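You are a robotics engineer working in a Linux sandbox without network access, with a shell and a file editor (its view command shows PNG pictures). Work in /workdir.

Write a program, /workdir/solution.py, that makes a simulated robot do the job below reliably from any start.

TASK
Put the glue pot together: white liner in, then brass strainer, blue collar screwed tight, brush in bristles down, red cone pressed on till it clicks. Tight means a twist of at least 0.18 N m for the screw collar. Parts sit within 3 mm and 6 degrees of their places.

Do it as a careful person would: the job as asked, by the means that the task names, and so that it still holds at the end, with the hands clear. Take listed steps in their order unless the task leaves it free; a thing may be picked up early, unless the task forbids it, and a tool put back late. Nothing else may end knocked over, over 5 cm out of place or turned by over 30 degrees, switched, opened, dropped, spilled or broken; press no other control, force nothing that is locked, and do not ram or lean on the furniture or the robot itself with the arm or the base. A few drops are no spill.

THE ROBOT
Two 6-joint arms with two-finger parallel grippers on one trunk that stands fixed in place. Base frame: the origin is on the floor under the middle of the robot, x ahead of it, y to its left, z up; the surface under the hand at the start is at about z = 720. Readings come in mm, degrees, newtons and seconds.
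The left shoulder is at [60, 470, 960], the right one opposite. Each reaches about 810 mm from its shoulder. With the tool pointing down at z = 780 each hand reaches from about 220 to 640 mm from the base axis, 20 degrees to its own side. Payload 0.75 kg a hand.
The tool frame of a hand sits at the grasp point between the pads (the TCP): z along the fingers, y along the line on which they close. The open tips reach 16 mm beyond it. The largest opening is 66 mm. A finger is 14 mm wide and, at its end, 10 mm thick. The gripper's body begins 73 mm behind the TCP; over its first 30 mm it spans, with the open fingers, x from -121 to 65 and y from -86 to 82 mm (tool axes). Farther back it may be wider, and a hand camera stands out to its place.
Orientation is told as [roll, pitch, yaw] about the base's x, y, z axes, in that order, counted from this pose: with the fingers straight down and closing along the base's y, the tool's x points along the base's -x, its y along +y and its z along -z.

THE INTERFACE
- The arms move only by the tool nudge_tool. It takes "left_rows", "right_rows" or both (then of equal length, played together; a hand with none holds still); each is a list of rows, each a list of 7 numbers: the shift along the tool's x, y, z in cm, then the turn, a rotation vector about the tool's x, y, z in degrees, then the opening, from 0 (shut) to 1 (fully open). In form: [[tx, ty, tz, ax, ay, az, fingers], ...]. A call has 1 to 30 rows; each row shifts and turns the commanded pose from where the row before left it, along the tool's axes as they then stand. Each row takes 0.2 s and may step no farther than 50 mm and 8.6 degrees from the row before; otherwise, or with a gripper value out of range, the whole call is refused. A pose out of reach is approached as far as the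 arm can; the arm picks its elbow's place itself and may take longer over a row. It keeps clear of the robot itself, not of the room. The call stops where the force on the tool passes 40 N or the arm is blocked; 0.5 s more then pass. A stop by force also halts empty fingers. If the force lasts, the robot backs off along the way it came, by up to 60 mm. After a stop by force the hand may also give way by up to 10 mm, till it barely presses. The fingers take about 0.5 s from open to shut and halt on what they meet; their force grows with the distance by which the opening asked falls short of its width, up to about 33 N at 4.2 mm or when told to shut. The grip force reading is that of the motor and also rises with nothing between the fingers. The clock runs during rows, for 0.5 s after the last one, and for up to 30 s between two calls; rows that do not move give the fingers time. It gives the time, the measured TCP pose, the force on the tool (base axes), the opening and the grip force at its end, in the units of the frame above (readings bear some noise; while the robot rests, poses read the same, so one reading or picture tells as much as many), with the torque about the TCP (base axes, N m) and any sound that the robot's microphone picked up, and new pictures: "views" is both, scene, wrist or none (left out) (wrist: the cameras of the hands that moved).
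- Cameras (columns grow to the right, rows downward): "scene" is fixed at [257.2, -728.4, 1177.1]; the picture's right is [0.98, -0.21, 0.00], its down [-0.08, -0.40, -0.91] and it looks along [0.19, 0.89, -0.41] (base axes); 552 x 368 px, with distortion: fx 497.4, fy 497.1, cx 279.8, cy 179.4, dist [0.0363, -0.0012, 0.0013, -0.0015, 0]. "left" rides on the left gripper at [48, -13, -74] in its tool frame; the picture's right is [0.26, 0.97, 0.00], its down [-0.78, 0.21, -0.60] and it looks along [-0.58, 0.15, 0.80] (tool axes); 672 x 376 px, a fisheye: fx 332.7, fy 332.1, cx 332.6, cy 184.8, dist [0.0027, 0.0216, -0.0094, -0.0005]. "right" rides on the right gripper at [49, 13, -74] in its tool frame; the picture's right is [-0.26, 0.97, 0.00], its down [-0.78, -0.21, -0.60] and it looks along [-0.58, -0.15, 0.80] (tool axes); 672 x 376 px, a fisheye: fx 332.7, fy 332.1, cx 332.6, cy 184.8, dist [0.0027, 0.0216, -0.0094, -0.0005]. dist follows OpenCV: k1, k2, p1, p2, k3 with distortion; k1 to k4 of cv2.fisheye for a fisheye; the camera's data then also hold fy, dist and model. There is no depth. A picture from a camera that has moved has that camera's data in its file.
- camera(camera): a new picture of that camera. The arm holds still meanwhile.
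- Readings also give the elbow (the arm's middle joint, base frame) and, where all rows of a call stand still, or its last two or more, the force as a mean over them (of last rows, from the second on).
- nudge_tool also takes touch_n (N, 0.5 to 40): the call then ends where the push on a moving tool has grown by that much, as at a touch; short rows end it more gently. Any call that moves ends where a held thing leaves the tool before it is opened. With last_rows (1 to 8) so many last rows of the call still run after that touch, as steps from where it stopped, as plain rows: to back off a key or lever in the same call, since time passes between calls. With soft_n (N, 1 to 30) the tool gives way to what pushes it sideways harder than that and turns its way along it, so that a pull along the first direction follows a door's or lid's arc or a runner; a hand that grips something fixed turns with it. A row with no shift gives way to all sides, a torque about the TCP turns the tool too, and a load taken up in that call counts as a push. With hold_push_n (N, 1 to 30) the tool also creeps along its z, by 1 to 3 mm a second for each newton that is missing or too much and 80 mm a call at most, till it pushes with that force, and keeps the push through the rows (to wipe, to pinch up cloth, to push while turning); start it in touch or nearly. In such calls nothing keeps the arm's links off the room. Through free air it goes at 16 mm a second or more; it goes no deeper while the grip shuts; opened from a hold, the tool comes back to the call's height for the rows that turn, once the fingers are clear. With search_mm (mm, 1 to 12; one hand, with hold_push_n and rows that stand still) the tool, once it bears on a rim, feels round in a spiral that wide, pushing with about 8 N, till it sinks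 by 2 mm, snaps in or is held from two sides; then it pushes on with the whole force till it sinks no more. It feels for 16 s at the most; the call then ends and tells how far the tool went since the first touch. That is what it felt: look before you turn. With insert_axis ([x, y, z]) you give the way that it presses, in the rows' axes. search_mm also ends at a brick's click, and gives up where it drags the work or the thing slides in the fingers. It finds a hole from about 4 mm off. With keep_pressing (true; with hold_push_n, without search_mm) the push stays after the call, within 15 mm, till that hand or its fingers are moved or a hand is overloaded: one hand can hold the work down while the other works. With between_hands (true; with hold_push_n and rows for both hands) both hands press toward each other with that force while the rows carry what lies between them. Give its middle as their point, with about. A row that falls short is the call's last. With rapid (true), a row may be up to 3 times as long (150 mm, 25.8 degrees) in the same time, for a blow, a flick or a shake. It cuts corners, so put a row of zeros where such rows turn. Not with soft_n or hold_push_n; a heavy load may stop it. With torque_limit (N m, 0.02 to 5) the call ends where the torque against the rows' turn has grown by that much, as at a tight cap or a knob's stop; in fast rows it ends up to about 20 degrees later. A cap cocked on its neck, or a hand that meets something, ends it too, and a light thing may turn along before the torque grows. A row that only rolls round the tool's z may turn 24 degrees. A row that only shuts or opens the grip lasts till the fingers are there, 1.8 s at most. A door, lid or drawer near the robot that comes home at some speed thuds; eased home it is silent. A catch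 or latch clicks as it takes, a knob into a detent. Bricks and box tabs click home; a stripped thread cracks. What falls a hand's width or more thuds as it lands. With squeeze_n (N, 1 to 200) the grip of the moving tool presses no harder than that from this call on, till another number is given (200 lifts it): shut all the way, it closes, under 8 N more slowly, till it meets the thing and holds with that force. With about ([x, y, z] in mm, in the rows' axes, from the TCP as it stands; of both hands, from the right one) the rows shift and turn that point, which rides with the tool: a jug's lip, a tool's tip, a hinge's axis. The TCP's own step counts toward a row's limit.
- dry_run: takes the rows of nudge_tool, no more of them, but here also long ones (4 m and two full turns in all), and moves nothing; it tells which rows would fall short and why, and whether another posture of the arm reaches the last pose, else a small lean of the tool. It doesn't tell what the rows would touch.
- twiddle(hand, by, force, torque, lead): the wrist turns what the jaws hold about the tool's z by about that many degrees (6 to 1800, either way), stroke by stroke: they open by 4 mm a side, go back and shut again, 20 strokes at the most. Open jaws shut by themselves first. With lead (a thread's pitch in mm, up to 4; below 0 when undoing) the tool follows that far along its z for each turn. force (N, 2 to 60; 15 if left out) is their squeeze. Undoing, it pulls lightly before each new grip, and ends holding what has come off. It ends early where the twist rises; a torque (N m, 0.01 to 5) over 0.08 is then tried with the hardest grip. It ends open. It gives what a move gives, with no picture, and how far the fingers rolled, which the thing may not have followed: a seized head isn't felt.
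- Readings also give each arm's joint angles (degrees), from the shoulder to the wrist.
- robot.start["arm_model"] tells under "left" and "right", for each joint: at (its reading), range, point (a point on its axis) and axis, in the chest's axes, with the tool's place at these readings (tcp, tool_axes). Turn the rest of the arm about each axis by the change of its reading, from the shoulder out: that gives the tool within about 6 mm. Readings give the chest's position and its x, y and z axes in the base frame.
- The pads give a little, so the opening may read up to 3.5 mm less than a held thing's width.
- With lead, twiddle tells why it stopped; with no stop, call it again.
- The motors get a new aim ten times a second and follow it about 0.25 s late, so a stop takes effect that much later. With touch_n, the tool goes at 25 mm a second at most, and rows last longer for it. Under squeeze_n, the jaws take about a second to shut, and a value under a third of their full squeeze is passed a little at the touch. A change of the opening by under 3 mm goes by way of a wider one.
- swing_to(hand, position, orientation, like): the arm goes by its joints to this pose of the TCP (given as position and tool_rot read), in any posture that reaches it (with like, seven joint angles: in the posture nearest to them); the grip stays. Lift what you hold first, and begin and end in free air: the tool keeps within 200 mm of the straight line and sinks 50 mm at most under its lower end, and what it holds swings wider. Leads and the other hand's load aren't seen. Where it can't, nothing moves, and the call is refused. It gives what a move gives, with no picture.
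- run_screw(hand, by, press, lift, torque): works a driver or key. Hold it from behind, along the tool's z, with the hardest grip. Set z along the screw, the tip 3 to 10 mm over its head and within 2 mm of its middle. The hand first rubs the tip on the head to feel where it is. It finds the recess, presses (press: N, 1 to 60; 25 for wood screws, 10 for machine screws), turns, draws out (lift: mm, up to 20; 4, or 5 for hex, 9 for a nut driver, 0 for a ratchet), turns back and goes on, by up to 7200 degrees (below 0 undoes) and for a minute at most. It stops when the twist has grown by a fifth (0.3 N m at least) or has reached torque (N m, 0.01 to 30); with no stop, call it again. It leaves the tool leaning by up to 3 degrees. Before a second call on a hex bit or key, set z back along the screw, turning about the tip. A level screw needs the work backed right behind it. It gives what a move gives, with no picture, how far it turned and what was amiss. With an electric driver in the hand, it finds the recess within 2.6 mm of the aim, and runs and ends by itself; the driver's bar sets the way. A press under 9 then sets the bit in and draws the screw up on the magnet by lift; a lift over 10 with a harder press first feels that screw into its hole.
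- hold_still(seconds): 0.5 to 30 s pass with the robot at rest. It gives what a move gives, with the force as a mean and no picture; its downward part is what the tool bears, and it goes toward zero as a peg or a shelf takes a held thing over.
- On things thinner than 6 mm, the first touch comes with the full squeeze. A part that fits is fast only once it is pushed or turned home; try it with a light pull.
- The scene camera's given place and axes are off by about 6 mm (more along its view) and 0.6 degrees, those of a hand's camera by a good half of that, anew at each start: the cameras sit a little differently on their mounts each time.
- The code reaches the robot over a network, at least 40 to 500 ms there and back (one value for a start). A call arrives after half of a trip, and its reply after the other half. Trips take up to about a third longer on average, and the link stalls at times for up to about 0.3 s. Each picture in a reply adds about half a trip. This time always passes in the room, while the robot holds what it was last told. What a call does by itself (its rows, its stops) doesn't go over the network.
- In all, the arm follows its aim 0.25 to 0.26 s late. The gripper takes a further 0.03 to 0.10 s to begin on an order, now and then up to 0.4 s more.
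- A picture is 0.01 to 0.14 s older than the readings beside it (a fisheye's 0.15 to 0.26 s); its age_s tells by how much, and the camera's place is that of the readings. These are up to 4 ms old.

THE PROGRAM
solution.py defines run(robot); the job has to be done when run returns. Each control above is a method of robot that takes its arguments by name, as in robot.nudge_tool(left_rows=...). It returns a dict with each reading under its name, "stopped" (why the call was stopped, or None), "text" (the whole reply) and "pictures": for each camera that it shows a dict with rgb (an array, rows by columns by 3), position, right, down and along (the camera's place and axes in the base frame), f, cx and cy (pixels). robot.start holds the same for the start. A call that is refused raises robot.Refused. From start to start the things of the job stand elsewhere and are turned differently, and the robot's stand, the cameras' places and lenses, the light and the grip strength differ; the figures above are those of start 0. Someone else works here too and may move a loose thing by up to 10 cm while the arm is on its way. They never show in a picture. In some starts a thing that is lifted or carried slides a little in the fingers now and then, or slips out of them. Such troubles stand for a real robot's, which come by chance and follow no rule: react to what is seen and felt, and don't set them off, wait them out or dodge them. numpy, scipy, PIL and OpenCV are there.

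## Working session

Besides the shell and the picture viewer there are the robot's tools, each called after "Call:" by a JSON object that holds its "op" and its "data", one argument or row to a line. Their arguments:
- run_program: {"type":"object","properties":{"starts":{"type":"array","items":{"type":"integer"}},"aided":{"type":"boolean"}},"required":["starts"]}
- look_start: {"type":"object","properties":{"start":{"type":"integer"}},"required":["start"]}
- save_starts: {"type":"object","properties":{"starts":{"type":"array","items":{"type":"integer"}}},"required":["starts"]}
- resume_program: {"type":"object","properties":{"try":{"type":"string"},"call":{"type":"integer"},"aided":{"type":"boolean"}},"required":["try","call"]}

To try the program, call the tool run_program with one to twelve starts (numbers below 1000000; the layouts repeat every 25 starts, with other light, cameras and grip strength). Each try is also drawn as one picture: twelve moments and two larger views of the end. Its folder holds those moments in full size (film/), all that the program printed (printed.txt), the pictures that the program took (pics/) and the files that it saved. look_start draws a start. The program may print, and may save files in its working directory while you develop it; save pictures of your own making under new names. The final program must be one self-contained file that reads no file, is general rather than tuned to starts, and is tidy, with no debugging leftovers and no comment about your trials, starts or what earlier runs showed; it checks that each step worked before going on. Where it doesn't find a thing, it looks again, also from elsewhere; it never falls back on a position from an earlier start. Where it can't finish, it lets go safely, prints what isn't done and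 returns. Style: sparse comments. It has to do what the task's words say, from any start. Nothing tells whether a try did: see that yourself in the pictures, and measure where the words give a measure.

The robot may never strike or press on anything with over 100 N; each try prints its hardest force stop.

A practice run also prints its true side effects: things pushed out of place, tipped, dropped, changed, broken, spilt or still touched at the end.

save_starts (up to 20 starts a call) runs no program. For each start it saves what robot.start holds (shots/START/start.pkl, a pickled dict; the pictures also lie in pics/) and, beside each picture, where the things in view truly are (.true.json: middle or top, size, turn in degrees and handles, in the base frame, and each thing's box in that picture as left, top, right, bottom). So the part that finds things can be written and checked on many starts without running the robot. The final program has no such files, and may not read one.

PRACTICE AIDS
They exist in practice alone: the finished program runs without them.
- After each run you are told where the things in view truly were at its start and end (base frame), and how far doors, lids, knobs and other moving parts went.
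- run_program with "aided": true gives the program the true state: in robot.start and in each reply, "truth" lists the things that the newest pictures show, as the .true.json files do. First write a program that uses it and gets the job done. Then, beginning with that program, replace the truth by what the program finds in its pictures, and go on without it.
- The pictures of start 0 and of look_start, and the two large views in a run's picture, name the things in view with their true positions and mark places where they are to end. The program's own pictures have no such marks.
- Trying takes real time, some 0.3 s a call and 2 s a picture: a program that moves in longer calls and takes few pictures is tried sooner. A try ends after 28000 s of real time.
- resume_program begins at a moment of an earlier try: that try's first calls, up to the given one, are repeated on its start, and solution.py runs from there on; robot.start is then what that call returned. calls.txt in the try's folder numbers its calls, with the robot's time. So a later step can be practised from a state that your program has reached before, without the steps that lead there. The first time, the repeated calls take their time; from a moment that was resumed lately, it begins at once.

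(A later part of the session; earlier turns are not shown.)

View /workdir/runs/047_start191/film.png

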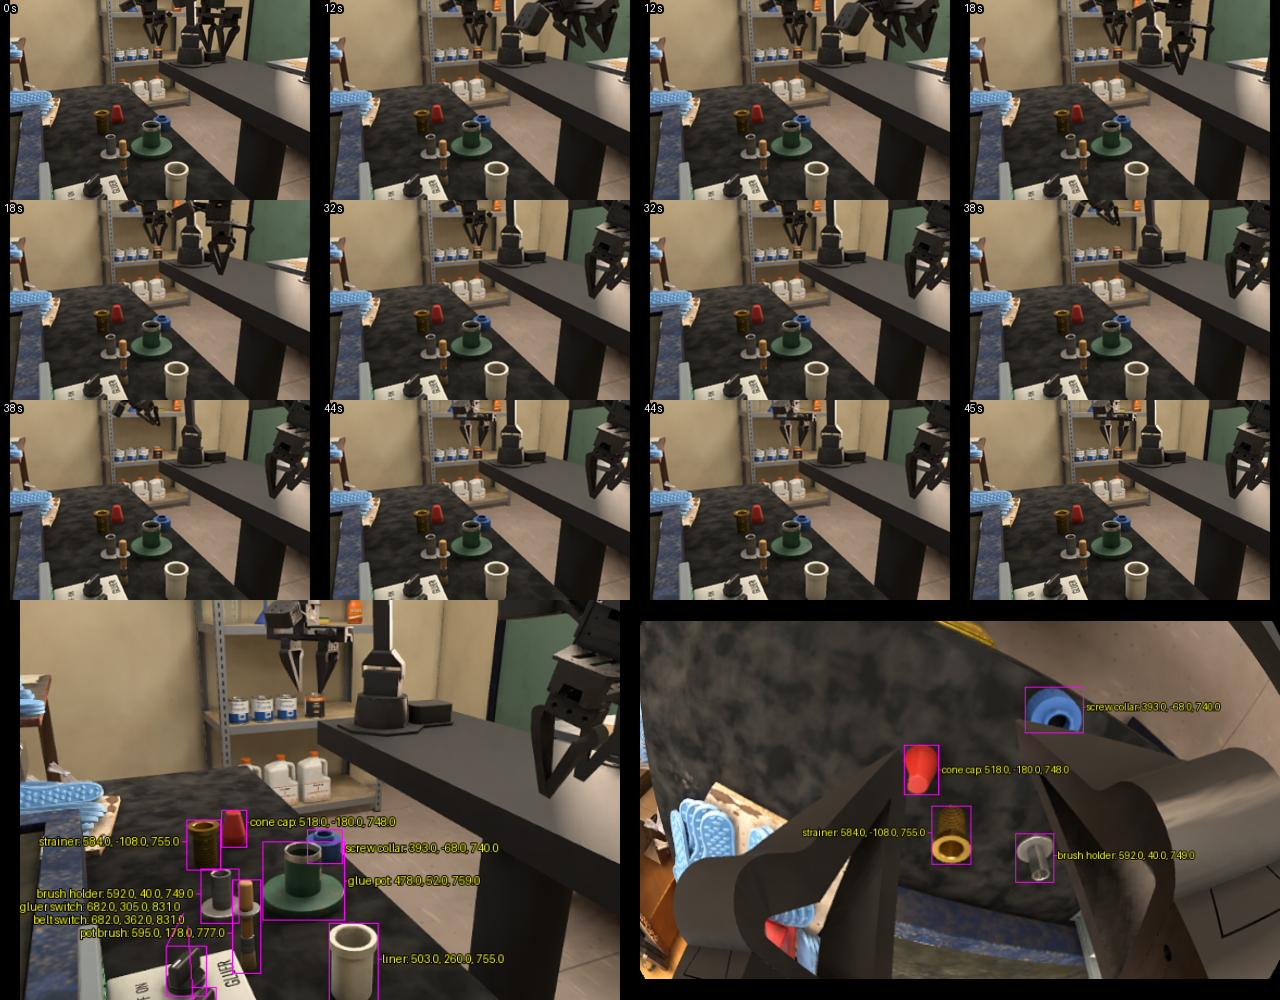

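View /workdir/runs/047_start184/film.png

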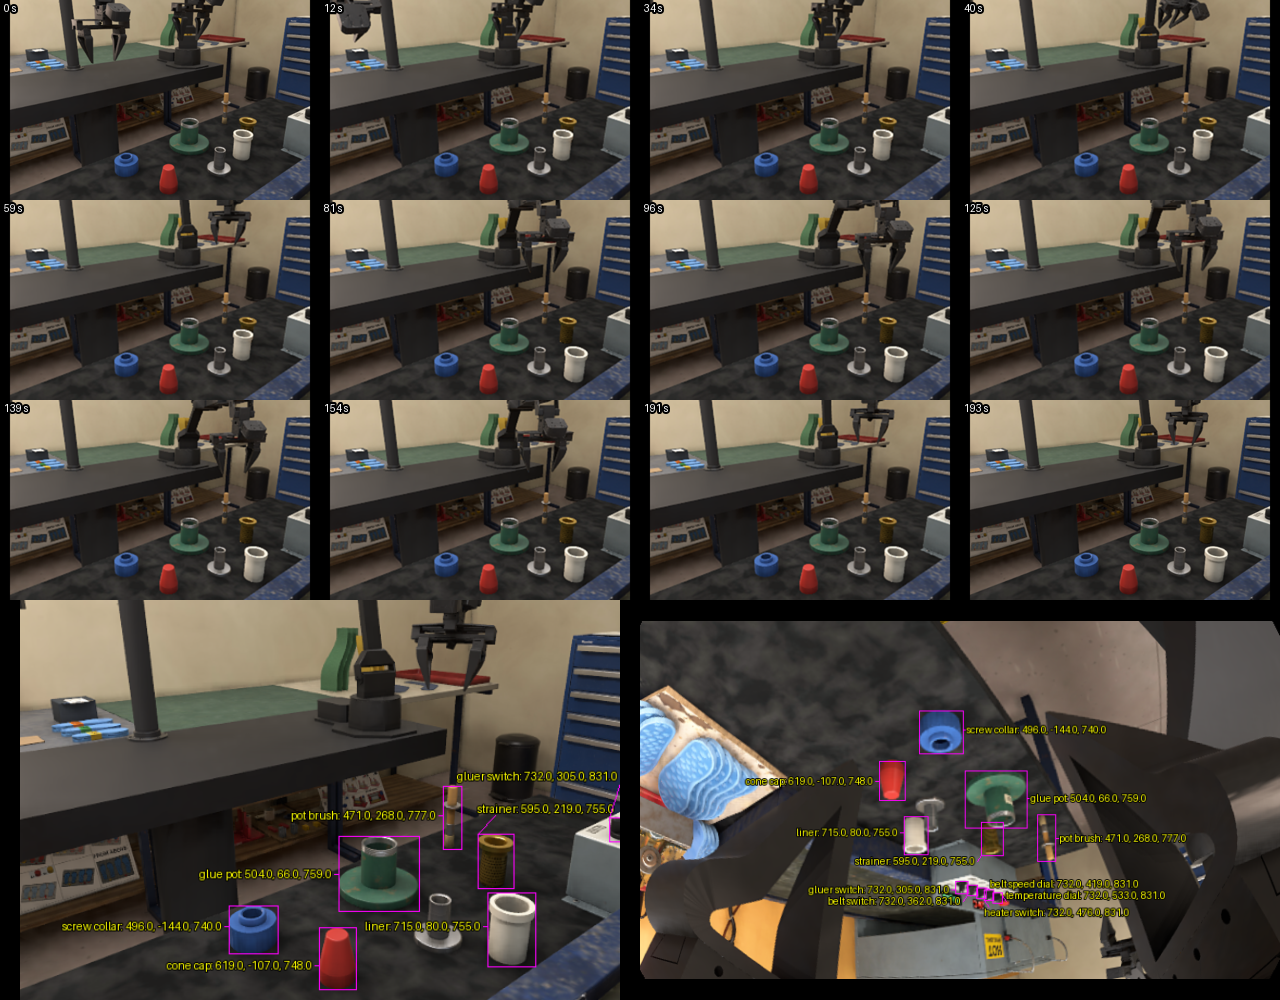

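```bash
cd /workdir && wc -l src/*.py && ls dev && cat build.sh && cat src/f_*.py
```

```text
  311 src/a_geo.py
  335 src/b_see.py
   58 src/c_arm.py
  340 src/d_world.py
  191 src/e_rig.py
  168 src/f_plan.py
  465 src/g_job.py
 1868 total
a.png
arm0.py
b.png
base.py
cal0.py
cal1.py
cal2.py
cb0.py
cb1.py
cb2.py
cb3.py
ch.py
ch2.py
cl.py
cs.py
dr.py
ds.py
ds2.py
ds3.py
ds4.py
ds5.py
ds6.py
e1.py
e50.py
e51.py
e52.py
e53.py
e54.py
e55.py
e56.py
e57.py
e58.py
e59.py
e60.py
e61.py
e62.py
e63.py
ed.py
fc.py
fc2.py
fc3.py
fing0.py
fing1.py
fing2.py
fingD.npy
fingM.npy
fingM2.npy
gb.py
gb2.py
gb3.py
gp.py
gp2.py
h1.py
h2.py
h3.py
h4.py
h5.py
h6.py
h7.py
h8.py
kin.py
lag.py
lib.py
m_left_0.png
m_left_1.png
m_left_2.png
m_right_0.png
m_right_1.png
m_right_2.png
m_scene_0.png
m_scene_1.png
m_scene_2.png
mc.py
mont.py
p0.py
p1.py
p8.py
p9.py
plot.py
poses0.pkl
poses1.pkl
pp.py
q.py
replay.py
rg.py
rows.pkl
rp.py
rp2.py
rp3.py
rp4.py
show.sh
sk.py
sk2.py
sm.py
st.py
sv.py
sv2.py
t1.py
t2.py
t3.py
t4.py
t5.py
t6.py
t7.py
t8.py
t9.py
top.py
tr.py
truth.py
unused.py
v1.py
vis0.py
w0.py
z_askew.py
z_blind.py
z_dev.py
z_drop.py
z_far.py
z_over.py
z_ramp.py
z_x1.py
z_x2.py
#!/bin/bash
cd /workdir
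cat src/[a-y]_*.py > solution.py
for f in "$@"; do cat dev/$f.py >> solution.py; done
python -m py_compile solution.py
Part = namedtuple("Part", "hold width mouth seat")
# The height at which a part is held, its width there, and its foot's height over the pot's as it enters and sits.
PARTS = {
    "pot": Part(hold=55, width=52, mouth=0, seat=0),
    "liner": Part(hold=63, width=50.8, mouth=77, seat=16.8),
    "strainer": Part(hold=64, width=49.6, mouth=87.2, seat=26.2),
    "collar": Part(hold=18, width=59.2, mouth=95.6, seat=69.5),
    "brush": Part(hold=97, width=15.8, mouth=109.1, seat=30.6),
    "cone": Part(hold=17, width=42, mouth=144.1, seat=100.0),
}
ORDER = ("liner", "strainer", "collar", "brush", "cone")
THREAD, PITCH, SHOULDER = 6.0, 2.0, 29.7
TRUNK_FRONT = 195
PATCHES = np.array(list(product((370, 540), range(-560, 561, 160), [TABLE])))
GRIP = np.array([3.0, 0.0, 6.0])
# A grasp is the angle between tool and part, and a share of the part's height if it is not held at the usual one.
GRASPS = [(tilt, None) for tilt in (*range(-150, 0, 15), *range(0, 60, 5), *range(60, 160, 10))]
LYING_ROLLS = [half + lean for half in (0, 180) for lean in (-20, -10, 0, 10, 20)]
SPARE_GRASPS = list(product((*range(-150, -20, 20), *range(30, 160, 20)), (0.15, 0.35, 0.55, 0.8)))


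def grasp(name, tilt, share):
    """Foot and axis of a part in the frame of a tool that holds it. A spare grasp holds the thin brush in the tips."""
    axis, height = -np.array([np.sin(tilt * RAD), 0, np.cos(tilt * RAD)]), SHAPES[name].height
    hold = share * height if share else min(PARTS[name].hold, height - 24 * (abs(tilt) > 110))
    return GRIP + (5 * UP if share and name == "brush" else 0) - hold * axis, axis


def wide_open(name):
    return min(66, PARTS[name].width + 20)


def holding_pose(held, base, axis, near):
    """The tool pose closest to near that brings a held part's foot to base and its axis along axis."""
    axes = turn_onto(near @ held[1], axis) @ near
    return base - axes @ held[0], axes


class Planner:
    """Chooses hands, grasps and resting places. A cost is infinite where a thing cannot be done."""

    def __init__(self, rig):
        self.rig, self.world = rig, rig.world

    def handiest(self, name, hand, held, base, axis, rise=60, spared=()):
        """The cost and the tool axes of the best way to hold the part at this pose, with leeway once it is held."""
        lies, side, leeway = abs(axis[2]) < 0.7, np.array([0.0, 1.0, 0.0]), 6 * (self.world.carrier(name) == hand)
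        first = axes_along(axis, np.cross(UP, axis) if lies else side) @ axes_along(held[1], side).T
        frames = [rot(roll * axis) @ first for roll in (LYING_ROLLS if lies else range(0, 360, 10))]
        options = [(self.rig.strain(hand, base - frame @ held[0], frame, rise, leeway) + lean / 2, frame)
                   for frame in frames if (lean := angle(frame[:, 2], -UP)) < 62 + leeway]
        points, obstacles, best = hand_points(wide_open(name)), self.rig.obstacles([name, *spared]), (np.inf, None)
        for cost, frame in sorted(options, key=lambda option: option[0]):
            if cost >= best[0]:
                break
            placed = (points - held[0]) @ frame.T + base
            gap = min(self.rig.clearance(placed, obstacles), self.rig.headroom(placed))
            free = gap > 4 - leeway / 3 and placed[:, 0].min() > TRUNK_FRONT - leeway
            cost += 0.06 * max(28 - gap, 0) ** 2 if free else np.inf
            if cost < best[0]:
                best = cost, frame
        return best

    def at_pot(self, name, hand, held):
        part = PARTS[name]
        if (GRIP - held[0]) @ held[1] < part.hold - 12:
            return np.inf, None
        return self.handiest(name, hand, held, self.world.pose("pot")[0] + part.seat * UP, UP,
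                             part.mouth + 25 - part.seat, self.world.stack())

    def costs(self, name, pose=None, spared=(), grasps=GRASPS):
        """The cost of each hand and grasp, with the part at this pose or else in the pot."""
        def cost(hand, held):
            return self.handiest(name, hand, held, *pose, spared=spared) if pose else self.at_pot(name, hand, held)
        table = np.array([[cost(hand, grasp(name, tilt, share))[0] + 5 * (tilt < 0) for tilt, share in grasps]
                          for hand in HANDS])
        brink = ndimage.binary_dilation(table == np.inf, np.ones((1, 3)))
        return table + (0 if pose else 10 * brink)

    def free_places(self, name):
        """Roomy places well inside the table's edges: some between the arms, and some before each."""
        obstacles, chart, found = self.rig.obstacles([name]), self.world.chart, []
        places = chart.places[(chart.margin(chart.places) > 60) & (np.abs(chart.places[:, 1]) < 420)]
        room = np.array([self.rig.clearance(place + [[0, 0, 5], [0, 0, 40]], obstacles, 70) for place in places])
        for middle, count in ((0, 5), (220, 8), (-220, 11)):
            for k in np.argsort(np.abs(places[:, 1] - middle) / 5 + places[:, 0] / 6 - room):
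                if len(found) < count and all(np.linalg.norm(places[k] - place) > 60 for place in found):
                    found.append(places[k])
        return found

    def stopovers(self, name, frames):
        """Poses on the table where the part is clear of everything else."""
        shape, obstacles = SHAPES[name], self.rig.obstacles([name])
        poses = [(shape.resting(place, frame), frame) for place in self.free_places(name) for frame in frames]
        return [(base, frame[:, 2]) for base, frame in poses
                if self.rig.clearance(shape.hull @ frame.T + base, obstacles) > 12]

    def detours(self, name):
        """Batches of stopovers, first standing and then lying, each with its grasps' costs and that of the rest."""
        final = self.costs(name)
        for frames in ([np.eye(3)], [SHAPES[name].lying(heading) for heading in range(0, 360, 30)]):
            tables = [(pose, self.costs(name, pose)) for pose in self.stopovers(name, frames)]
            yield [(pose, costs, (costs + final).min()) for pose, costs in tables]

    def choose(self, name, costs, spared=(), grasps=GRASPS):
        """The hand, the part's pose in it and the tool axes for the cheapest grasp."""
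        if costs.min() == np.inf:
            raise NoWay(f"no hand has a way to move the {name}", name)
        k, j = np.unravel_index(costs.argmin(), costs.shape)
        held, (base, frame, _) = grasp(name, *grasps[j]), self.world.pose(name)
        return HANDS[k], held, self.handiest(name, HANDS[k], held, base, frame[:, 2], spared=spared)[1]

    def pickup(self, name):
        base, frame, _ = self.world.pose(name)
        here = self.costs(name, (base, frame[:, 2]))
        if here.min() < np.inf:
            direct = here + self.costs(name)
            if direct.min() < np.inf:
                return self.choose(name, direct)
            for batch in self.detours(name):
                totals = [here + costs + rest for _, costs, rest in batch]
                if min(map(np.min, totals), default=np.inf) < np.inf:
                    return self.choose(name, min(totals, key=np.min))
        return self.choose(name, self.costs(name, (base, frame[:, 2]), grasps=SPARE_GRASPS), grasps=SPARE_GRASPS)

    def clearing_pickup(self, name):
        """A part and its pickup: a loose one that is in the way and can be moved, or else this one."""
        base, frame, _ = self.world.pose(name)
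        loose = [part for part in self.world.carried_by("table") if part in ORDER and part != name]
        ranked = sorted([name, *loose],
                        key=lambda part: self.costs(name, (base, frame[:, 2]), [part]).min() + 15 * (part != name))
        for part in ranked[:ranked.index(name)]:
            with suppress(NoWay):
                return part, *self.pickup(part)
        return name, *self.pickup(name)

    def stopover(self, name, hand, held):
        """Where and how to put a held part down: so that it can go on to the pot from there, or else just anywhere."""
        best, dead_end = (np.inf, None, None), 1000
        for batch in self.detours(name):
            for pose, _, rest in batch:
                cost, near = self.handiest(name, hand, held, *pose)
                best = min(best, (cost + min(rest, dead_end), pose, near), key=lambda option: option[0])
            if best[0] < dead_end:
                break
        if best[0] == np.inf:
            raise Trouble(f"there is no place to put the {name} down")
        return best[1:]

    def upright_hand(self, pot, slack=0):
        """The hand that can stand straight over a pot at this place, if any."""
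        stretch, hand = min((self.rig.arms[hand].chain.stretch(pot + 128 * UP, DOWN), hand) for hand in HANDS)
        return hand if stretch < self.rig.REACH + slack else None

    def pot_place(self):
        """The nearest place with room to spare for a hand straight over it, to which the pot can be slid."""
        pot, obstacles = self.world.pose("pot")[0], self.rig.obstacles(self.world.stack())
        for distance in range(10, 200, 5):
            ways = [rot([0, 0, heading])[:, 0] for heading in range(0, 360, 10)]
            options = [(min(self.rig.clearance(SHAPES["pot"].hull + pot + share * distance * way, obstacles)
                            for share in (0.3, 0.6, 1.1)), k)
                       for k, way in enumerate(ways) if self.upright_hand(pot + distance * way, -6)
                       and self.world.chart.margin(pot + distance * way) > 45]
            if options and max(options)[0] > 8:
                return pot + distance * ways[max(options)[1]]
        raise NoWay("there is no room for the pot within reach", "pot")
```

```bash
cd /workdir && cat src/a_geo.py src/c_arm.py
```

```text
"""Assembles the glue pot: liner, strainer, screw collar, brush and cone cap.

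All parts are turned shapes. Their outlines are fitted to the pictures, and one Kalman
filter draws from these fits both the places of the parts and the errors of arms and cameras.
Units: mm, degrees, newtons.
"""
import re
from collections import namedtuple
from contextlib import suppress
from copy import copy
from functools import reduce
from itertools import combinations, product

import cv2
import numpy as np
from scipy import ndimage
from scipy.spatial import ConvexHull, cKDTree

TABLE = 720.0
RAD = np.pi / 180
UP = np.array([0.0, 0.0, 1.0])
DOWN = np.diag([-1.0, 1.0, -1.0])
HANDS = ("left", "right")


class Trouble(Exception):
    """A step has failed, but may be tried again."""


class NoWay(Trouble):
    """Going by what has been seen so far, there is no way to do a step with this thing."""

    def __init__(self, reason, thing):
        super().__init__(reason)
        self.thing = thing


class GiveUp(Exception):
    """The job cannot be finished."""


def other(hand):
    return HANDS[hand == "left"]


def rot(vector):
    return cv2.Rodrigues(np.asarray(vector, float) * RAD)[0]


def rotvec(matrix):
    skew = np.array([matrix[2, 1] - matrix[1, 2], matrix[0, 2] - matrix[2, 0], matrix[1, 0] - matrix[0, 1]]) / 2
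    if np.trace(matrix) > 2.99:
        return skew / RAD
    return cv2.Rodrigues(matrix)[0].ravel() / RAD


def squared_up(matrix):
    u, _, vt = np.linalg.svd(np.asarray(matrix, float))
    return u @ vt


def unit(vector):
    return vector / (np.linalg.norm(vector, axis=-1, keepdims=True) + 1e-12)


def angle(a, b):
    return np.arccos(np.clip(unit(a) @ unit(b), -1, 1)) / RAD


def bearing(vector):
    return np.arctan2(vector[1], vector[0]) / RAD


def square_to(vector):
    return np.linalg.svd(vector[None])[2][1:]


def turn_onto(a, b):
    return rot(unit(np.cross(a, b)) * angle(a, b))


def axes_along(axis, side):
    across = unit(side - (side @ axis) * axis)
    return np.column_stack([np.cross(across, axis), across, axis])


def carried(offset):
    """Maps a small shift and turn at one point to those at a point this far from it."""
    out = np.eye(6)
    out[:3, 3:] = np.cross(np.eye(3), offset).T * RAD
    return out


def turned(matrix):
    return np.kron(np.eye(2), matrix)


def spaced(count):
    return (np.arange(count) + 0.5) / count


class Shape:
    """A turned part. Profile rows: radius, height, whether that circle shows. Slope: of its axis when it lies."""

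    def __init__(self, profile, patches, slope=0):
        table = np.array(profile, float)
        self.r, self.z, self.shows = table[:, 0], table[:, 1], table[:, 2] > 0
        self.radius, self.height = self.r.max(), self.z.max()
        self.patches, self.slope = np.array(patches, float), slope
        steps = set(zip(np.maximum(self.r[1:], self.r[:-1]), np.maximum(self.z[1:], self.z[:-1])))
        self.bulk = np.array([a for a in steps if not any(b != a and b[0] >= a[0] and b[1] >= a[1] for b in steps)]).T
        self.hull = np.array([[r * np.cos(phi), r * np.sin(phi), z] for r, top in self.bulk.T
                              for z in (0, top / 2, top) for phi in 2 * np.pi * spaced(12)])

    def lying(self, heading):
        return rot([0, 0, heading]) @ rot([0, 90 - self.slope, 0])

    def resting(self, place, frame):
        """Where the foot is when the part rests with these axes on the place."""
        axis = frame[:, 2]
        return place - axis * [1, 1, 0] * self.height / 2 + (self.r * np.hypot(*axis[:2]) - self.z * axis[2]).max() * UP

    def hides(self, points, eye):
        """Which of the points (in the part's frame) the part hides from the eye."""
        ray = unit(eye - points)
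        (x, y, z), (dx, dy, dz) = points.T[:, :, None], ray.T[:, :, None]
        r0, r1, z0, z1 = self.r[:-1], self.r[1:], self.z[:-1], self.z[1:]
        flat = z0 == z1
        t = (z0[flat] - z) / np.where(np.abs(dz) < 1e-9, 1e-9, dz)
        r = np.hypot(x + t * dx, y + t * dy)
        hidden = ((t > 0.8) & ((r - r0[flat]) * (r - r1[flat]) < 0)).any(1)
        r0, r1, z0, z1 = r0[~flat], r1[~flat], z0[~flat], z1[~flat]
        slope = (r1 - r0) / (z1 - z0)
        r = r0 + slope * (z - z0) - 0.15 * np.sign(z1 - z0)
        a = dx * dx + dy * dy - (slope * dz) ** 2 + 1e-12
        b = x * dx + y * dy - r * slope * dz
        disc = b * b - a * (x * x + y * y - r * r)
        for sign in (-1, 1):
            t = (sign * np.sqrt(np.abs(disc)) - b) / a
            hidden |= ((disc > 0) & (t > 0.8) & ((z + t * dz - z0) * (z + t * dz - z1) < 0)).any(1)
        return hidden

    def outline(self, eye, step):
        """Points and tangents of the rims and flanks that show from the eye."""
        points, tangents = [], []
        for r, z in zip(self.r[self.shows], self.z[self.shows]):
            phi = 2 * np.pi * spaced(max(12, int(2 * np.pi * r / step)))
            points.append(np.c_[r * np.cos(phi), r * np.sin(phi), np.full(len(phi), z)])
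            tangents.append(np.c_[-np.sin(phi), np.cos(phi), np.zeros(len(phi))])
        for r0, r1, z0, z1 in zip(self.r, self.r[1:], self.z, self.z[1:]):
            if z1 - z0 < 4:
                continue
            ratio = (r0 + (r1 - r0) * (eye[2] - z0) / (z1 - z0)) / (np.hypot(*eye[:2]) + 1e-9)
            if abs(ratio) >= 1:
                continue
            share = spaced(max(1, int(0.8 * (z1 - z0) / step)))[:, None]
            for phi in np.arctan2(eye[1], eye[0]) + np.array([-1, 1]) * np.arccos(ratio):
                low, high = (np.array([r * np.cos(phi), r * np.sin(phi), z]) for r, z in ((r0, z0), (r1, z1)))
                points.append(low + share * (high - low))
                tangents.append(np.tile(unit(high - low), (len(share), 1)))
        points, tangents = np.vstack(points), np.vstack(tangents)
        seen = ~self.hides(points, eye)
        return points[seen], tangents[seen]

    def distance(self, points):
        """How far the points (in the part's frame) are from the part, taken as solid from its foot up."""
        r, z = np.hypot(points[..., :1], points[..., 1:2]), points[..., 2:]
        gaps = np.stack([r - self.bulk[0], np.maximum(z - self.bulk[1], -z)])
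        return (np.linalg.norm(np.maximum(gaps, 0), axis=0) + np.minimum(gaps.max(0), 0)).min(-1)

    def skin(self, azimuth, grown=0.0):
        """Points on the coloured patches that face the azimuth, or beside the flanks if grown."""
        r, z = self.patches.T
        turns = np.array([-90, 90] if grown else [-55, -25, 0, 25, 55]) * RAD
        phi = np.asarray(azimuth)[..., None] + np.repeat(turns, len(r))
        r, z = np.tile(r + grown, len(turns)), np.tile(z, len(turns))
        return np.stack([r * np.cos(phi), r * np.sin(phi), z + 0 * phi], -1)


SHAPES = {
    "pot": Shape([(0, 0, 0), (58.5, 0, 1), (58.5, 12.6, 1), (25.8, 12.6, 1), (26, 67.2, 1), (26, 77, 1),
                  (22.7, 77, 1), (22.7, 10, 0), (0, 10, 0)],
                 [(54, 12.6), (46, 12.6), (36, 12.6), (26, 22), (26, 60)]),
    "liner": Shape([(0, 0, 0), (22.2, 2, 1), (22.2, 60.5, 0), (25.4, 60.5, 1), (25.4, 70.4, 1), (19, 70.4, 1),
                    (19, 3, 0), (0, 3, 0)],
                   [(22, 10), (22, 25), (22, 40), (25, 65), (22, 70.4)], slope=3),
    "strainer": Shape([(0, 0, 0), (18.5, 2, 1), (18.5, 61.4, 0), (24.8, 61.4, 1), (24.8, 69.4, 1),
                       (16.8, 69.4, 1), (16.8, 3, 0), (0, 3, 0)],
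                      [(18, 10), (18, 25), (18, 40), (24.5, 65), (21, 69.4)], slope=6),
    "collar": Shape([(0, 25, 0), (12.1, 25, 1), (26.6, 25, 0), (26.6, 0, 1), (29.6, 0, 1), (29.6, 29.7, 1),
                     (17.3, 29.7, 1), (17.3, 38.5, 0), (16.3, 39.6, 1), (12.1, 39.6, 1), (12.1, 26, 0), (0, 26, 0)],
                    [(29, 7), (29, 20), (26, 29.7), (21, 29.7), (15, 39.6)]),
    "brush": Shape([(0, 0, 0), (8.6, 2.5, 1), (8.6, 21, 0), (7.6, 21, 0), (7.6, 40, 0), (6.7, 40, 0), (6.7, 78.5, 0),
                    (15.4, 78.5, 0), (15.4, 80.5, 1), (7.9, 80.5, 1), (7.9, 110.5, 0), (6.5, 113.5, 1), (0, 113.5, 0)],
                   [(8, 10), (6.5, 50), (7.5, 92), (7.5, 104), (3, 113.5)], slope=5),
    "cone": Shape([(0, 16, 0), (17.6, 16, 0), (17.6, 0, 1), (21, 0, 1), (21, 16, 0), (12.4, 56, 1), (0, 56, 0)],
                  [(21, 7), (20, 20), (17, 34), (14, 48), (6, 56)], slope=-12),
    "holder": Shape([(0, 0, 0), (29.6, 0, 0), (29.6, 6.2, 1), (13.3, 6.2, 1), (13.3, 57.6, 1), (11.2, 57.6, 1),
                     (11.2, 6, 0), (0, 6, 0)],
                    [(27, 6.2), (23, 6.2), (18, 6.2), (13, 25), (13, 45)]),
}


class Solid:
    """A convex piece of the hand, in the tool frame. A finger's piece has a side and moves with the opening."""

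    def __init__(self, corners, side=0):
        corners = np.array(corners, float) * [1, side or 1, 1]
        self.way = np.array([0, side / 2, 0])
        self.planes = np.unique(ConvexHull(corners).equations.round(6), axis=0)
        self.points = np.vstack([np.linspace(a, b, 2 + int(np.linalg.norm(b - a) / 18))
                                 for a, b in combinations(corners, 2) if np.isclose(a, b, atol=20).any()])

    def hides(self, points, eye, opening):
        height = (points - opening * self.way) @ self.planes[:, :3].T + self.planes[:, 3]
        rate = (eye - points) @ self.planes[:, :3].T
        crossing = -height / np.where(np.abs(rate) < 1e-9, 1e-9, rate)
        enters = np.where(rate < 0, crossing, 0).max(1)
        return np.maximum(enters, 0) < np.where(rate >= 0, crossing, 1).min(1)


FINGER_TIP = np.array([3.0, 0.0, 10.0])
FINGER_EDGE = np.array([[16.8, 19.7, -25], [8.6, 1.9, 16], [8.6, 0.1, 16], [-1.2, 0.1, 16], [-18.5, 4.7, -35]])
BLADE = [[9.4, -0.4, 16.8], [9.4, 2.6, 16.8], [-2, -0.4, 16.8], [-2, 2.6, 16.8],
         [25, 5, -55], [24, 34, -55], [-26, 6, -55], [-26, 34, -55]]
KNUCKLE = [[x, y, z] for x, z in ((20, -36), (31, -47), (33, -62), (20, -75), (0, -55)) for y in (4, 37)]
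FINGERS = [Solid(corners, side) for corners in (BLADE, KNUCKLE) for side in (-1, 1)]
BODY = [Solid(list(product(*spans))) for spans in (
    ((-42, 36), (-87, 87), (-104, -70)),  # rail
    ((30, 66), (-28, 28), (-92, -60)),  # camera
    ((-123, -25), (-28, 28), (-150, -85)),  # bracket
    ((-32, 32), (-34, 34), (-230, -100)))]  # wrist


def hand_points(opening):
    return np.vstack([solid.points + opening * solid.way for solid in FINGERS + BODY])


class Chain:
    """The six joints of one arm."""
    USED = [0, 1, 3, 4, 5, 6]

    def __init__(self, model, chest):
        self.rest = np.array(model["at"])[self.USED]
        self.points = np.array(model["point"])[self.USED] + chest
        self.axes = unit(np.array(model["axis"])[self.USED])
        self.limits = np.array(model["range"])[self.USED]
        self.tcp = np.array(model["tcp"]) + chest
        self.frame = squared_up(np.array(model["tool_axes"]).T)
        self.shoulder = self.points[1]
        self.wrist = (self.points[4] - self.tcp) @ self.frame
        self.links = np.linalg.norm(np.diff(self.points[[1, 2, 4]], axis=0), axis=1)
        self.senses = np.round([self.axes[0, 2], 1, 1, self.axes[3] @ unit(self.points[4] - self.points[2]),
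                                1, self.axes[5] @ self.frame[:, 2]])
        self.zero = self.rest[:3] - self.arm_angles(self.points[4])

    def forward(self, q):
        """The tool's position and axes, and how each joint shifts and turns them."""
        turn, shift, axes, points = np.eye(3), np.zeros(3), [], []
        for axis, point, change in zip(self.axes, self.points, q - self.rest):
            axes.append(turn @ axis)
            points.append(turn @ point + shift)
            step = rot(axis * change)
            shift = shift + turn @ (point - step @ point)
            turn = turn @ step
        position, axes = turn @ self.tcp + shift, np.array(axes)
        return position, turn @ self.frame, np.vstack([np.cross(axes, position - points).T * RAD, axes.T])

    def inverse(self, position, frame, q):
        """Joint angles near q for the pose, and by how much they miss it."""
        q = np.array(q, float)
        for _ in range(40):
            at, axes, jacobian = self.forward(q)
            miss = np.r_[position - at, rotvec(frame @ axes.T)]
            if np.abs(miss).max() < 2e-3:
                break
            step = np.linalg.solve(jacobian.T @ jacobian + 1e-3 * np.eye(6), jacobian.T @ miss)
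            q += step * min(1, 15 / np.abs(step).max())
        return q, np.abs(miss).max()

    def arm_angles(self, wrist):
        """The first three joints for this place of the wrist, but for a constant."""
        (x, y, z), (upper, fore) = wrist - self.shoulder, self.links
        span = np.clip(np.linalg.norm([x, y, z]), 50, upper + fore - 0.1)
        lift = np.arctan2(z, np.hypot(x, y)) + np.arccos((upper ** 2 + span ** 2 - fore ** 2) / (2 * upper * span))
        bend = np.arccos((upper ** 2 + fore ** 2 - span ** 2) / (2 * upper * fore))
        return np.array([np.arctan2(y, x), -lift, -bend]) / RAD * self.senses[:3]

    def posture(self, position, frame):
        """Rough joint angles for the pose, with the elbow up and the forearm rolled least."""
        q = np.zeros(6)
        q[:3] = self.zero + self.arm_angles(position + frame @ self.wrist)
        turns = [rot(axis * change) for axis, change in zip(self.axes, q - self.rest)]
        m = (reduce(np.matmul, turns) @ self.frame).T @ frame
        sense = np.sign(m[0, 2] + 1e-9)
        q[3:] = np.array([np.arctan2(sense * m[1, 2], sense * m[0, 2]), sense * np.arccos(np.clip(m[2, 2], -1, 1)),
                          np.arctan2(sense * m[2, 1], -sense * m[2, 0])]) / RAD * self.senses[3:]
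        return q

    def room(self, path):
        """How near the joints come to their ends along the path."""
        return np.min([path - self.limits[:, 0], self.limits[:, 1] - path])

    def stretch(self, position, frame):
        return np.linalg.norm(position + frame @ self.wrist - self.shoulder)

    def weight_moments(self, q):
        _, frame, jacobian = self.forward(q)
        return -(carried(frame @ [0, 0, -110]) @ jacobian)[2] / RAD / 300


class Arm:
    """One arm's readings and its command, which has to lead the joints by their friction."""
    SLACK = np.array([0.11, 0.0, 0.28, 0.1, 0.17, 0.1])
    STILL = np.array([0.02, 0.05, 0.05, 0.08, 0.06, 0.3])

    def __init__(self, hand, start):
        self.hand = hand
        self.chain = Chain(start["arm_model"][hand], np.array(start["chest position"]))
        self.side = np.sign(self.chain.shoulder[1])
        self.read(start)
        self.grip = 1.0
        self.resume()

    def read(self, reply):
        self.position = np.array(reply[self.hand + "_position"], float)
        self.frame = tool_frame(reply[self.hand + "_tool_rot"])
        self.twist = float(reply[self.hand + "_wrist_torque"][2])
        self.opening = float(reply[self.hand + "_opening"])
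        rough = np.array(reply[self.hand + "_joint angles"], float)[Chain.USED]
        self.q = self.chain.inverse(self.position, self.frame, rough)[0]

    def lead(self, q, sense):
        lead = self.SLACK * sense
        lead[1] = 0.68 * abs(self.chain.weight_moments(q)[1]) * (sense[1] - 1)
        return lead

    def resume(self):
        """After a stop the command lies where the arm is, with no lead on any joint."""
        self.sense = np.eye(6)[1]

    def follow(self, path):
        """Rows that bring the joints along the path. A lag that the lead leaves is kept."""
        aims, last = [self.q + self.lead(self.q, self.sense)], self.q
        for q in path:
            moving = np.abs(q - last) > self.STILL
            sense = np.where(moving, np.sign(q - last), self.sense)
            if len(aims) == 1 and (sense != self.sense).any():
                aims.append(last + self.lead(last, sense))
            self.sense, last = sense, np.where(moving, q, last)
            if moving.any():
                aims.append(last + self.lead(last, sense))
        return [row for start, aim in zip(aims, aims[1:]) for row in self.rows_between(start, aim)]

    def rows_between(self, start, aim):
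        position, frame, _ = self.chain.forward(start)
        end, turn, _ = self.chain.forward(aim)
        count = 1 + int(max(np.linalg.norm(end - position) / 40, np.linalg.norm(rotvec(frame.T @ turn)) / 7.5))
        rows = []
        for q in np.linspace(start, aim, count + 1)[1:]:
            end, turn, _ = self.chain.forward(q)
            rows.append([*map(float, np.r_[(end - position) @ frame / 10, rotvec(frame.T @ turn)]), self.grip])
            position, frame = end, turn
        return rows

    def rest(self, count):
        return [[0.0] * 6 + [self.grip]] * count
```

```bash
cd /workdir && cat src/b_see.py
```

```text
def tool_frame(angles):
    roll, pitch, yaw = angles
    return rot([0, 0, yaw]) @ rot([0, pitch, 0]) @ rot([roll, 0, 0]) @ DOWN


def ramp(value, low, high):
    return np.clip((value - low) / (high - low), 0, 1)


class View:
    """One picture, with the best known place of its camera."""

    def __init__(self, camera, picture):
        self.camera = camera
        self.eye = np.array(picture["position"], float)
        self.axes = squared_up(np.array([picture["right"], picture["down"], picture["along"]]).T)
        self.focal = np.array([picture["f"], picture.get("fy", picture["f"])])
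        self.centre = np.array([picture["cx"], picture["cy"]])
        self.dist = np.array(picture.get("dist", np.zeros(5)), float)
        self.fisheye = picture.get("model") == "fisheye"
        self.image = cv2.GaussianBlur(np.asarray(picture["rgb"], np.float32), (0, 0), 0.7)
        self.size = np.array(self.image.shape[1::-1])
        soft = np.sqrt(cv2.GaussianBlur(self.image, (0, 0), 1.3) + 4)
        self.slopes = [cv2.Sobel(soft, -1, *order) / 8 for order in ((1, 0), (0, 1))]
        self.hands = []
        self.tints = {}

    def pixels(self, points):
        x, y, z = np.moveaxis((points - self.eye) @ self.axes, -1, 0)
        k = self.dist
        if self.fisheye:
            r = np.hypot(x, y) + 1e-9
            t = np.minimum(np.arctan2(r, z), 1.45)
            s = t * t
            gain = t * (1 + s * (k[0] + s * (k[1] + s * (k[2] + s * k[3])))) / r
            return np.stack([x * gain, y * gain], -1) * self.focal + self.centre
        x, y = (np.clip(v / np.maximum(z, 1), -1.5, 1.5) for v in (x, y))
        s = x * x + y * y
        gain = 1 + s * (k[0] + s * (k[1] + s * k[4]))
        return np.stack([x * gain + 2 * k[2] * x * y + k[3] * (s + 2 * x * x),
                         y * gain + 2 * k[3] * x * y + k[2] * (s + 2 * y * y)], -1) * self.focal + self.centre

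    def inside(self, pixels, margin=3):
        return ((pixels > margin) & (pixels < self.size - 1 - margin)).all(-1)

    @staticmethod
    def sample(image, pixels):
        batches = np.array_split(pixels.astype(np.float32), 1 + len(pixels) // 30000)  # as many rows as remap takes
        return np.concatenate([cv2.remap(image, batch, None, cv2.INTER_LINEAR, borderMode=cv2.BORDER_REPLICATE)
                               for batch in batches])

    def normals(self, points, tangents):
        pixels = self.pixels(points)
        along = unit(self.pixels(points + 0.05 * tangents) - pixels)
        return pixels, np.c_[along[:, 1], -along[:, 0]]

    def pull(self, points, normals):
        """How far each point's image moves along its normal per mm of x, y and z."""
        pixels = self.pixels(points)
        return np.stack([((self.pixels(points + 0.05 * e) - pixels) * normals).sum(1) / 0.05 for e in np.eye(3)], 1)

    def profiles(self, pixels, normals, reach, image):
        steps = np.arange(-reach - 1, reach + 1.01, 0.5)
        line = pixels[:, None] + normals[:, None] * steps[:, None]
        along = np.c_[-normals[:, 1], normals[:, 0]][:, None]
        values = sum(self.sample(image, line + k * along) for k in (-1.5, 0, 1.5)) / 3
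        return steps[1:-1], values[:, 2:] - values[:, :-2], values[:, 1:-1]

    @staticmethod
    def peaks(steps, strength, reach):
        inner = strength[:, 1:-1]
        score = (inner >= strength[:, 2:]) * (inner >= strength[:, :-2]) * np.minimum(inner, 20 + 0.15 * inner)
        score = score * np.exp(-0.5 * (steps[1:-1] / (0.6 * reach)) ** 2)
        rows, best = np.arange(len(score)), score.argmax(1) + 1
        a, b, c = (strength[rows, best + k] for k in (-1, 0, 1))
        found = score.max(1) > 0
        return steps[best] + found * 0.25 * (a - c) / np.minimum(a - 2 * b + c, -1e-6), b * found, (rows, best)

    def edges(self, pixels, normals, reach):
        """Offset to the nearest edge along each normal, its clearness, and its signed contrast."""
        steps, change, level = self.profiles(pixels, normals, reach, self.image)
        offset, strength, at = self.peaks(steps, np.linalg.norm(change, axis=2), reach)
        clear = ramp(strength / np.sqrt(level[at].mean(1) + 10), 0.35, 1.0)
        return offset, clear, np.tanh(change[at].mean(1) / 25)

    def behind_hands(self, points):
        hidden = np.zeros(len(points), bool)
        for solids, position, frame, opening in self.hands:
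            for solid in solids:
                hidden |= solid.hides((points - position) @ frame, (self.eye - position) @ frame, opening)
        return hidden

    def tint(self, name):
        """How well each pixel matches the colour of the part."""
        if not self.tints:
            self.tints = colour_maps(self.image, self.table_colour())
        return self.tints[name]

    def table_colour(self):
        grid = np.stack(np.meshgrid(np.arange(380, 600, 10), np.arange(-250, 260, 10), [TABLE]), -1).reshape(-1, 3)
        pixels = self.pixels(grid)
        pixels = pixels[self.inside(pixels) & ~self.behind_hands(grid)]
        colours = self.sample(self.image, pixels[None])[0] if len(pixels) > 40 else self.image[::6, ::6].reshape(-1, 3)
        colours = colours + 3
        grey = colours.max(1) < 1.45 * colours.min(1)
        colours = colours[grey] if grey.sum() > 20 else colours
        return np.median(colours[colours.sum(1) <= np.percentile(colours.sum(1), 70)], axis=0)


def colour_maps(image, table):
    balanced = (image + 3) * (table.mean() / table).astype(np.float32)
    hue, saturation, value = np.moveaxis(cv2.cvtColor(balanced, cv2.COLOR_RGB2HSV), -1, 0)
    bright = value / table.mean()

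    def near(centre, width):
        return ramp(np.abs((hue - centre + 180) % 360 - 180), 1.5 * width, width)

    maps = {
        "pot": near(150, 30) * ramp(saturation, 0.12, 0.24),
        "liner": ramp(saturation, 0.32, 0.22) * ramp(bright, 1.8, 2.5),
        "strainer": near(44, 12) * ramp(saturation, 0.35, 0.55),
        "collar": near(217, 14) * ramp(saturation, 0.3, 0.45),
        "brush": near(32, 11) * ramp(saturation, 0.2, 0.33) * ramp(bright, 0.9, 1.3),
        "cone": near(1, 12) * ramp(saturation, 0.3, 0.45),
        "holder": ramp(saturation, 0.25, 0.15) * ramp(bright, 1.2, 1.8),
        "table": ramp(saturation, 0.3, 0.15) * ramp(bright, 1.8, 1.4),
    }
    return {name: value.astype(np.float32) for name, value in maps.items()}


class Sighting:
    """The pose of one part as fitted to one picture. Others are the (shape, base, frame) that may hide it."""

    def __init__(self, view, name, base, frame, others):
        self.view, self.name, self.shape, self.others = view, name, SHAPES[name], others
        self.base, self.frame = np.array(base, float), frame
        self.count, self.match, self.colour, self.promise, self.reach = 0, 0.0, 0.0, 0.0, 0.0
        self.least_match, self.least_colour = 0.7, 0.1 if name == "holder" else 0.3
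        self.information, self.gradient = np.zeros((6, 6)), np.zeros(6)

    def sure(self):
        return self.count >= 40 and self.match > self.least_match and self.colour > self.least_colour

    def fair(self):
        return self.sure() or (self.count >= 25 and self.match > 0.55 and self.reach < 14)

    def evidence(self):
        return self.count * (self.match - 0.5)

    def middle(self):
        return self.base + self.frame[:, 2] * self.shape.height / 2

    def showing(self, points):
        view = self.view
        seen = view.inside(view.pixels(points)) & ~view.behind_hands(points)
        for shape, base, frame in self.others:
            seen &= ~shape.hides((points - base) @ frame, (view.eye - base) @ frame)
        return seen

    def outline(self):
        eye = (self.view.eye - self.base) @ self.frame
        step = 3 * np.linalg.norm(eye - [0, 0, self.shape.height / 2]) / self.view.focal[0]
        points, tangents = self.shape.outline(eye, step)
        points, tangents = points @ self.frame.T + self.base, tangents @ self.frame.T
        seen = self.showing(points)
        return points[seen], tangents[seen]

    def skin(self):
        eye = (self.view.eye - self.base) @ self.frame
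        points = self.shape.skin(np.arctan2(eye[1], eye[0]))
        points = points[~self.shape.hides(points + 1.5 * unit(eye - points), eye)] @ self.frame.T + self.base
        return points[self.showing(points)]

    def slide(self, directions, reach):
        """Shifts the part within the two directions to where edges and colour agree best."""
        view, (points, tangents), skin = self.view, self.outline(), self.skin()
        self.reach = reach
        if len(points) < 12:
            return self
        keep = slice(None, None, 1 + len(points) // 120)
        points, normals = points[keep], view.normals(points[keep], tangents[keep])[1]
        pixel = np.linalg.norm(points.mean(0) - view.eye) / view.focal[0]
        step = np.clip(reach / 20, 1.8 * pixel, 3 * pixel)
        count = min(int(reach / step) + 1, 20)
        span = np.arange(-count, count + 1) * step
        shifts = np.stack(np.meshgrid(span, span), -1).reshape(-1, 2) @ directions
        pixels = view.pixels(points + shifts[:, None])
        slope = sum(view.sample(view.slopes[k], pixels) * normals[:, k, None] for k in (0, 1))
        score = (np.minimum(np.linalg.norm(slope, axis=2), 0.6) * view.inside(pixels)).mean(1) / 0.6
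        if len(skin):
            score += 0.3 * view.sample(view.tint(self.name), view.pixels(skin + shifts[:, None])).mean(1)
        score -= 0.03 * np.linalg.norm(shifts, axis=1) / reach
        self.base, self.promise = self.base + shifts[score.argmax()], score.max()
        return self

    def fit(self, spread, reaches=(5, 4, 3, 2, 2)):
        """Draws the outline onto the edges; spread is the covariance of shift and turn."""
        view, moved, glow = self.view, np.zeros(7), 0.0
        prior = np.zeros((7, 7))
        prior[:6, :6], prior[6, 6] = np.linalg.inv(spread), 1 / 0.25 ** 2
        for reach in reaches:
            points, tangents = self.outline()
            self.count = len(points)
            if self.count < 12:
                self.match = 0.0
                return self
            pixels, normals = view.normals(points, tangents)
            offset, clear, contrast = view.edges(pixels, normals, reach)
            pull = view.pull(points, normals)
            jacobian = np.c_[pull, np.cross(points - self.base, pull) * RAD, -contrast]
            miss, step = offset + glow * contrast, np.zeros(7)
            for _ in range(4):
                weight = clear / (1 + ((miss - jacobian @ step) / (reach / 4)) ** 2)
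                normal, target = jacobian.T @ (jacobian * weight[:, None]), jacobian.T @ (weight * miss)
                step = np.linalg.solve(normal + prior, target - prior @ moved)
            moved += step
            self.base, self.frame, glow = self.base + step[:3], rot(step[3:6]) @ self.frame, moved[6]
        self.match = float((clear * ramp(np.abs(miss - jacobian @ step), 1.2, 0.6)).mean())
        skin = self.skin()
        self.colour = float(view.sample(view.tint(self.name), view.pixels(skin)[None]).mean()) if len(skin) > 3 else 0.5
        target = target - normal @ step
        share = normal[:6, 6] / (normal[6, 6] + prior[6, 6])
        self.information = normal[:6, :6] - np.outer(share, normal[6, :6])
        self.gradient = target[:6] - share * (target[6] - prior[6, 6] * glow)
        return self


def may_hide(front, back, eye):
    ray = unit(back - eye)
    return np.linalg.norm(np.cross(front - eye, ray)) < 170 and (front - back) @ ray < 130


def candidates(view, name, height, upright, chart):
    """Places on the table, not seen too flat, where the colours suit the part."""
    shape, step = SHAPES[name], 5
    xs, ys = np.arange(160, 780, step), np.arange(-700, 700, step)
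    places = np.stack(np.meshgrid(xs, ys, [height], indexing="ij"), -1).reshape(-1, 3)
    tops = places + (shape.height if upright else shape.radius) * UP
    usable = view.inside(view.pixels((places + 2 * tops) / 3), -15) & (unit(view.eye - tops)[:, 2] > 0.2)
    usable = np.flatnonzero(usable & (chart.margin(places) > -25 if chart else True))
    if not len(usable):
        return []
    towards = view.eye - places[usable]
    azimuth, tint = np.arctan2(towards[:, 1], towards[:, 0]), cv2.GaussianBlur(view.tint(name), (0, 0), 1.5)
    if upright:
        on, beside = shape.skin(azimuth), shape.skin(azimuth, 14)
    else:
        ring = np.c_[np.cos(2 * np.pi * spaced(12)), np.sin(2 * np.pi * spaced(12)), np.zeros(12)]
        on, beside = (ring * size + 0.9 * shape.radius * UP for size in (0.6 * shape.radius, 75))
    on, beside = view.pixels(places[usable, None] + on), view.pixels(places[usable, None] + beside)
    score, inside = np.zeros(len(places), np.float32), view.inside(on, 0)
    score[usable] = ((view.sample(tint, on) * inside).mean(1) / np.maximum(inside.mean(1), 0.6)
                     - (0.3 if name == "pot" else 0.8) * view.sample(tint, beside).mean(1))
    score, found = score.reshape(len(xs), len(ys)), []
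    while len(found) < (10 if upright else 5) and score.max() > 0.2:
        i, j = np.unravel_index(score.argmax(), score.shape)
        found.append(np.array([xs[i], ys[j], height], float))
        score[np.hypot(xs[:, None] - xs[i], ys - ys[j]) < 35] = 0
    return found


class Chart:
    """Where the table is bare but for the things of the job. What else lies beyond its front edge is machine."""
    STEP, FIRST = 5, np.array([150, -750])

    def __init__(self, height):
        self.cells = np.moveaxis(np.indices((150, 300)), 0, -1) * self.STEP + self.FIRST
        self.points = np.dstack([self.cells, np.full(self.cells.shape[:2], height)])
        self.places = self.points[::3, ::3].reshape(-1, 3)
        self.votes, self.margins = np.zeros(self.cells.shape[:2]), None

    def add(self, views, things):
        for view in views:
            vote = 2 * view.tint("table") - 1
            for shape, base, frame in things:
                corners = view.pixels(1.15 * shape.hull @ frame.T + base).round().astype(np.int32)
                cv2.fillConvexPoly(vote, cv2.convexHull(corners), 0)
            pixels, hidden = view.pixels(self.points), view.behind_hands(self.points.reshape(-1, 3))
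            self.votes += view.sample(vote, pixels) * view.inside(pixels) * ~hidden.reshape(self.votes.shape)
        taken = sum(np.linalg.norm(self.cells - base[:2], axis=2) < shape.radius + 12 for shape, base, _ in things) > 0
        patches = ndimage.label(ndimage.binary_opening((self.votes > 0) | taken, iterations=4))[0]
        bare = np.isin(patches, patches[taken & (patches > 0)])
        bare = ndimage.binary_fill_holes(bare | ndimage.binary_closing(bare, np.ones((3, 3)), iterations=6))
        front = self.cells[..., 0] < np.mean([base[0] for _, base, _ in things])
        self.margins = [self.STEP * (ndimage.distance_transform_edt(free) - ndimage.distance_transform_edt(~free))
                        for free in (bare, bare | front)]

    def margin(self, points, machine=False):
        """How far the points are inside the bare table's edge, or short of the machine."""
        cells = (np.atleast_2d(points)[:, :2] - self.FIRST) / self.STEP
        return ndimage.map_coordinates(self.margins[machine], cells.T, order=1, mode="nearest")


def finger_outline(opening):
    points, tangents = [], []
    for side in (-1, 1):
        corners = FINGER_EDGE * [1, side, 1] + [0, side * opening / 2, 0]
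        for start, end, count in zip(corners, corners[1:], (30, 2, 10, 30)):
            points.append(start + spaced(count)[:, None] * (end - start))
            tangents.append(np.tile(-side * unit(end - start), (count, 1)))
    return np.vstack(points), np.vstack(tangents)


def camera_shift(views, openings):
    """How far a hand camera sits from its nominal place, judged by the fingers in views placed in the tool frame."""
    shots = []
    for view, opening in zip(views, openings):
        grey = np.log(view.image.mean(2) + 10) * 60
        slopes = [cv2.Sobel(cv2.GaussianBlur(grey, (0, 0), 1.2), -1, *order) / 8 for order in ((1, 0), (0, 1))]
        shots.append((view, grey, slopes, *finger_outline(opening)))

    def best(starts, step, counts, keep):
        grid = np.stack(np.meshgrid(*[np.arange(-n, n + 1) * step for n in counts]), -1).reshape(-1, 3)
        shifts = (starts[:, None] + grid @ views[0].axes.T).reshape(-1, 3)
        score = -0.002 * (shifts ** 2).sum(1)
        for view, _, slopes, points, tangents in shots:
            pixels, normals = view.pixels(points[::2] - shifts[:, None]), view.normals(points[::2], tangents[::2])[1]
            across = sum(view.sample(slopes[k], pixels) * normals[:, k] for k in (0, 1))
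            score += np.minimum(np.maximum(across, -0.5 * across), 3).mean(1)
        return shifts[np.argsort(score)[-keep:]]

    shift = best(best(np.zeros((1, 3)), 0.7, (12, 12, 24), 100), 0.25, (2, 2, 2), 1)[0]
    for reach in (3, 2, 2):
        normal, target = np.eye(3), np.zeros(3)
        for view, grey, _, points, tangents in shots:
            pixels, normals = view.normals(points - shift, tangents)
            steps, change, _ = view.profiles(pixels, normals, reach, grey)
            offset, strength, _ = view.peaks(steps, np.abs(change), reach)
            weight = ramp(strength, 1, 8) / (1 + (offset / (reach / 3)) ** 2) * view.inside(pixels)
            pull = -view.pull(points - shift, normals)
            normal, target = normal + pull.T @ (pull * weight[:, None]), target + pull.T @ (weight * offset)
        shift = shift + np.linalg.solve(normal, target)
    return shift
```

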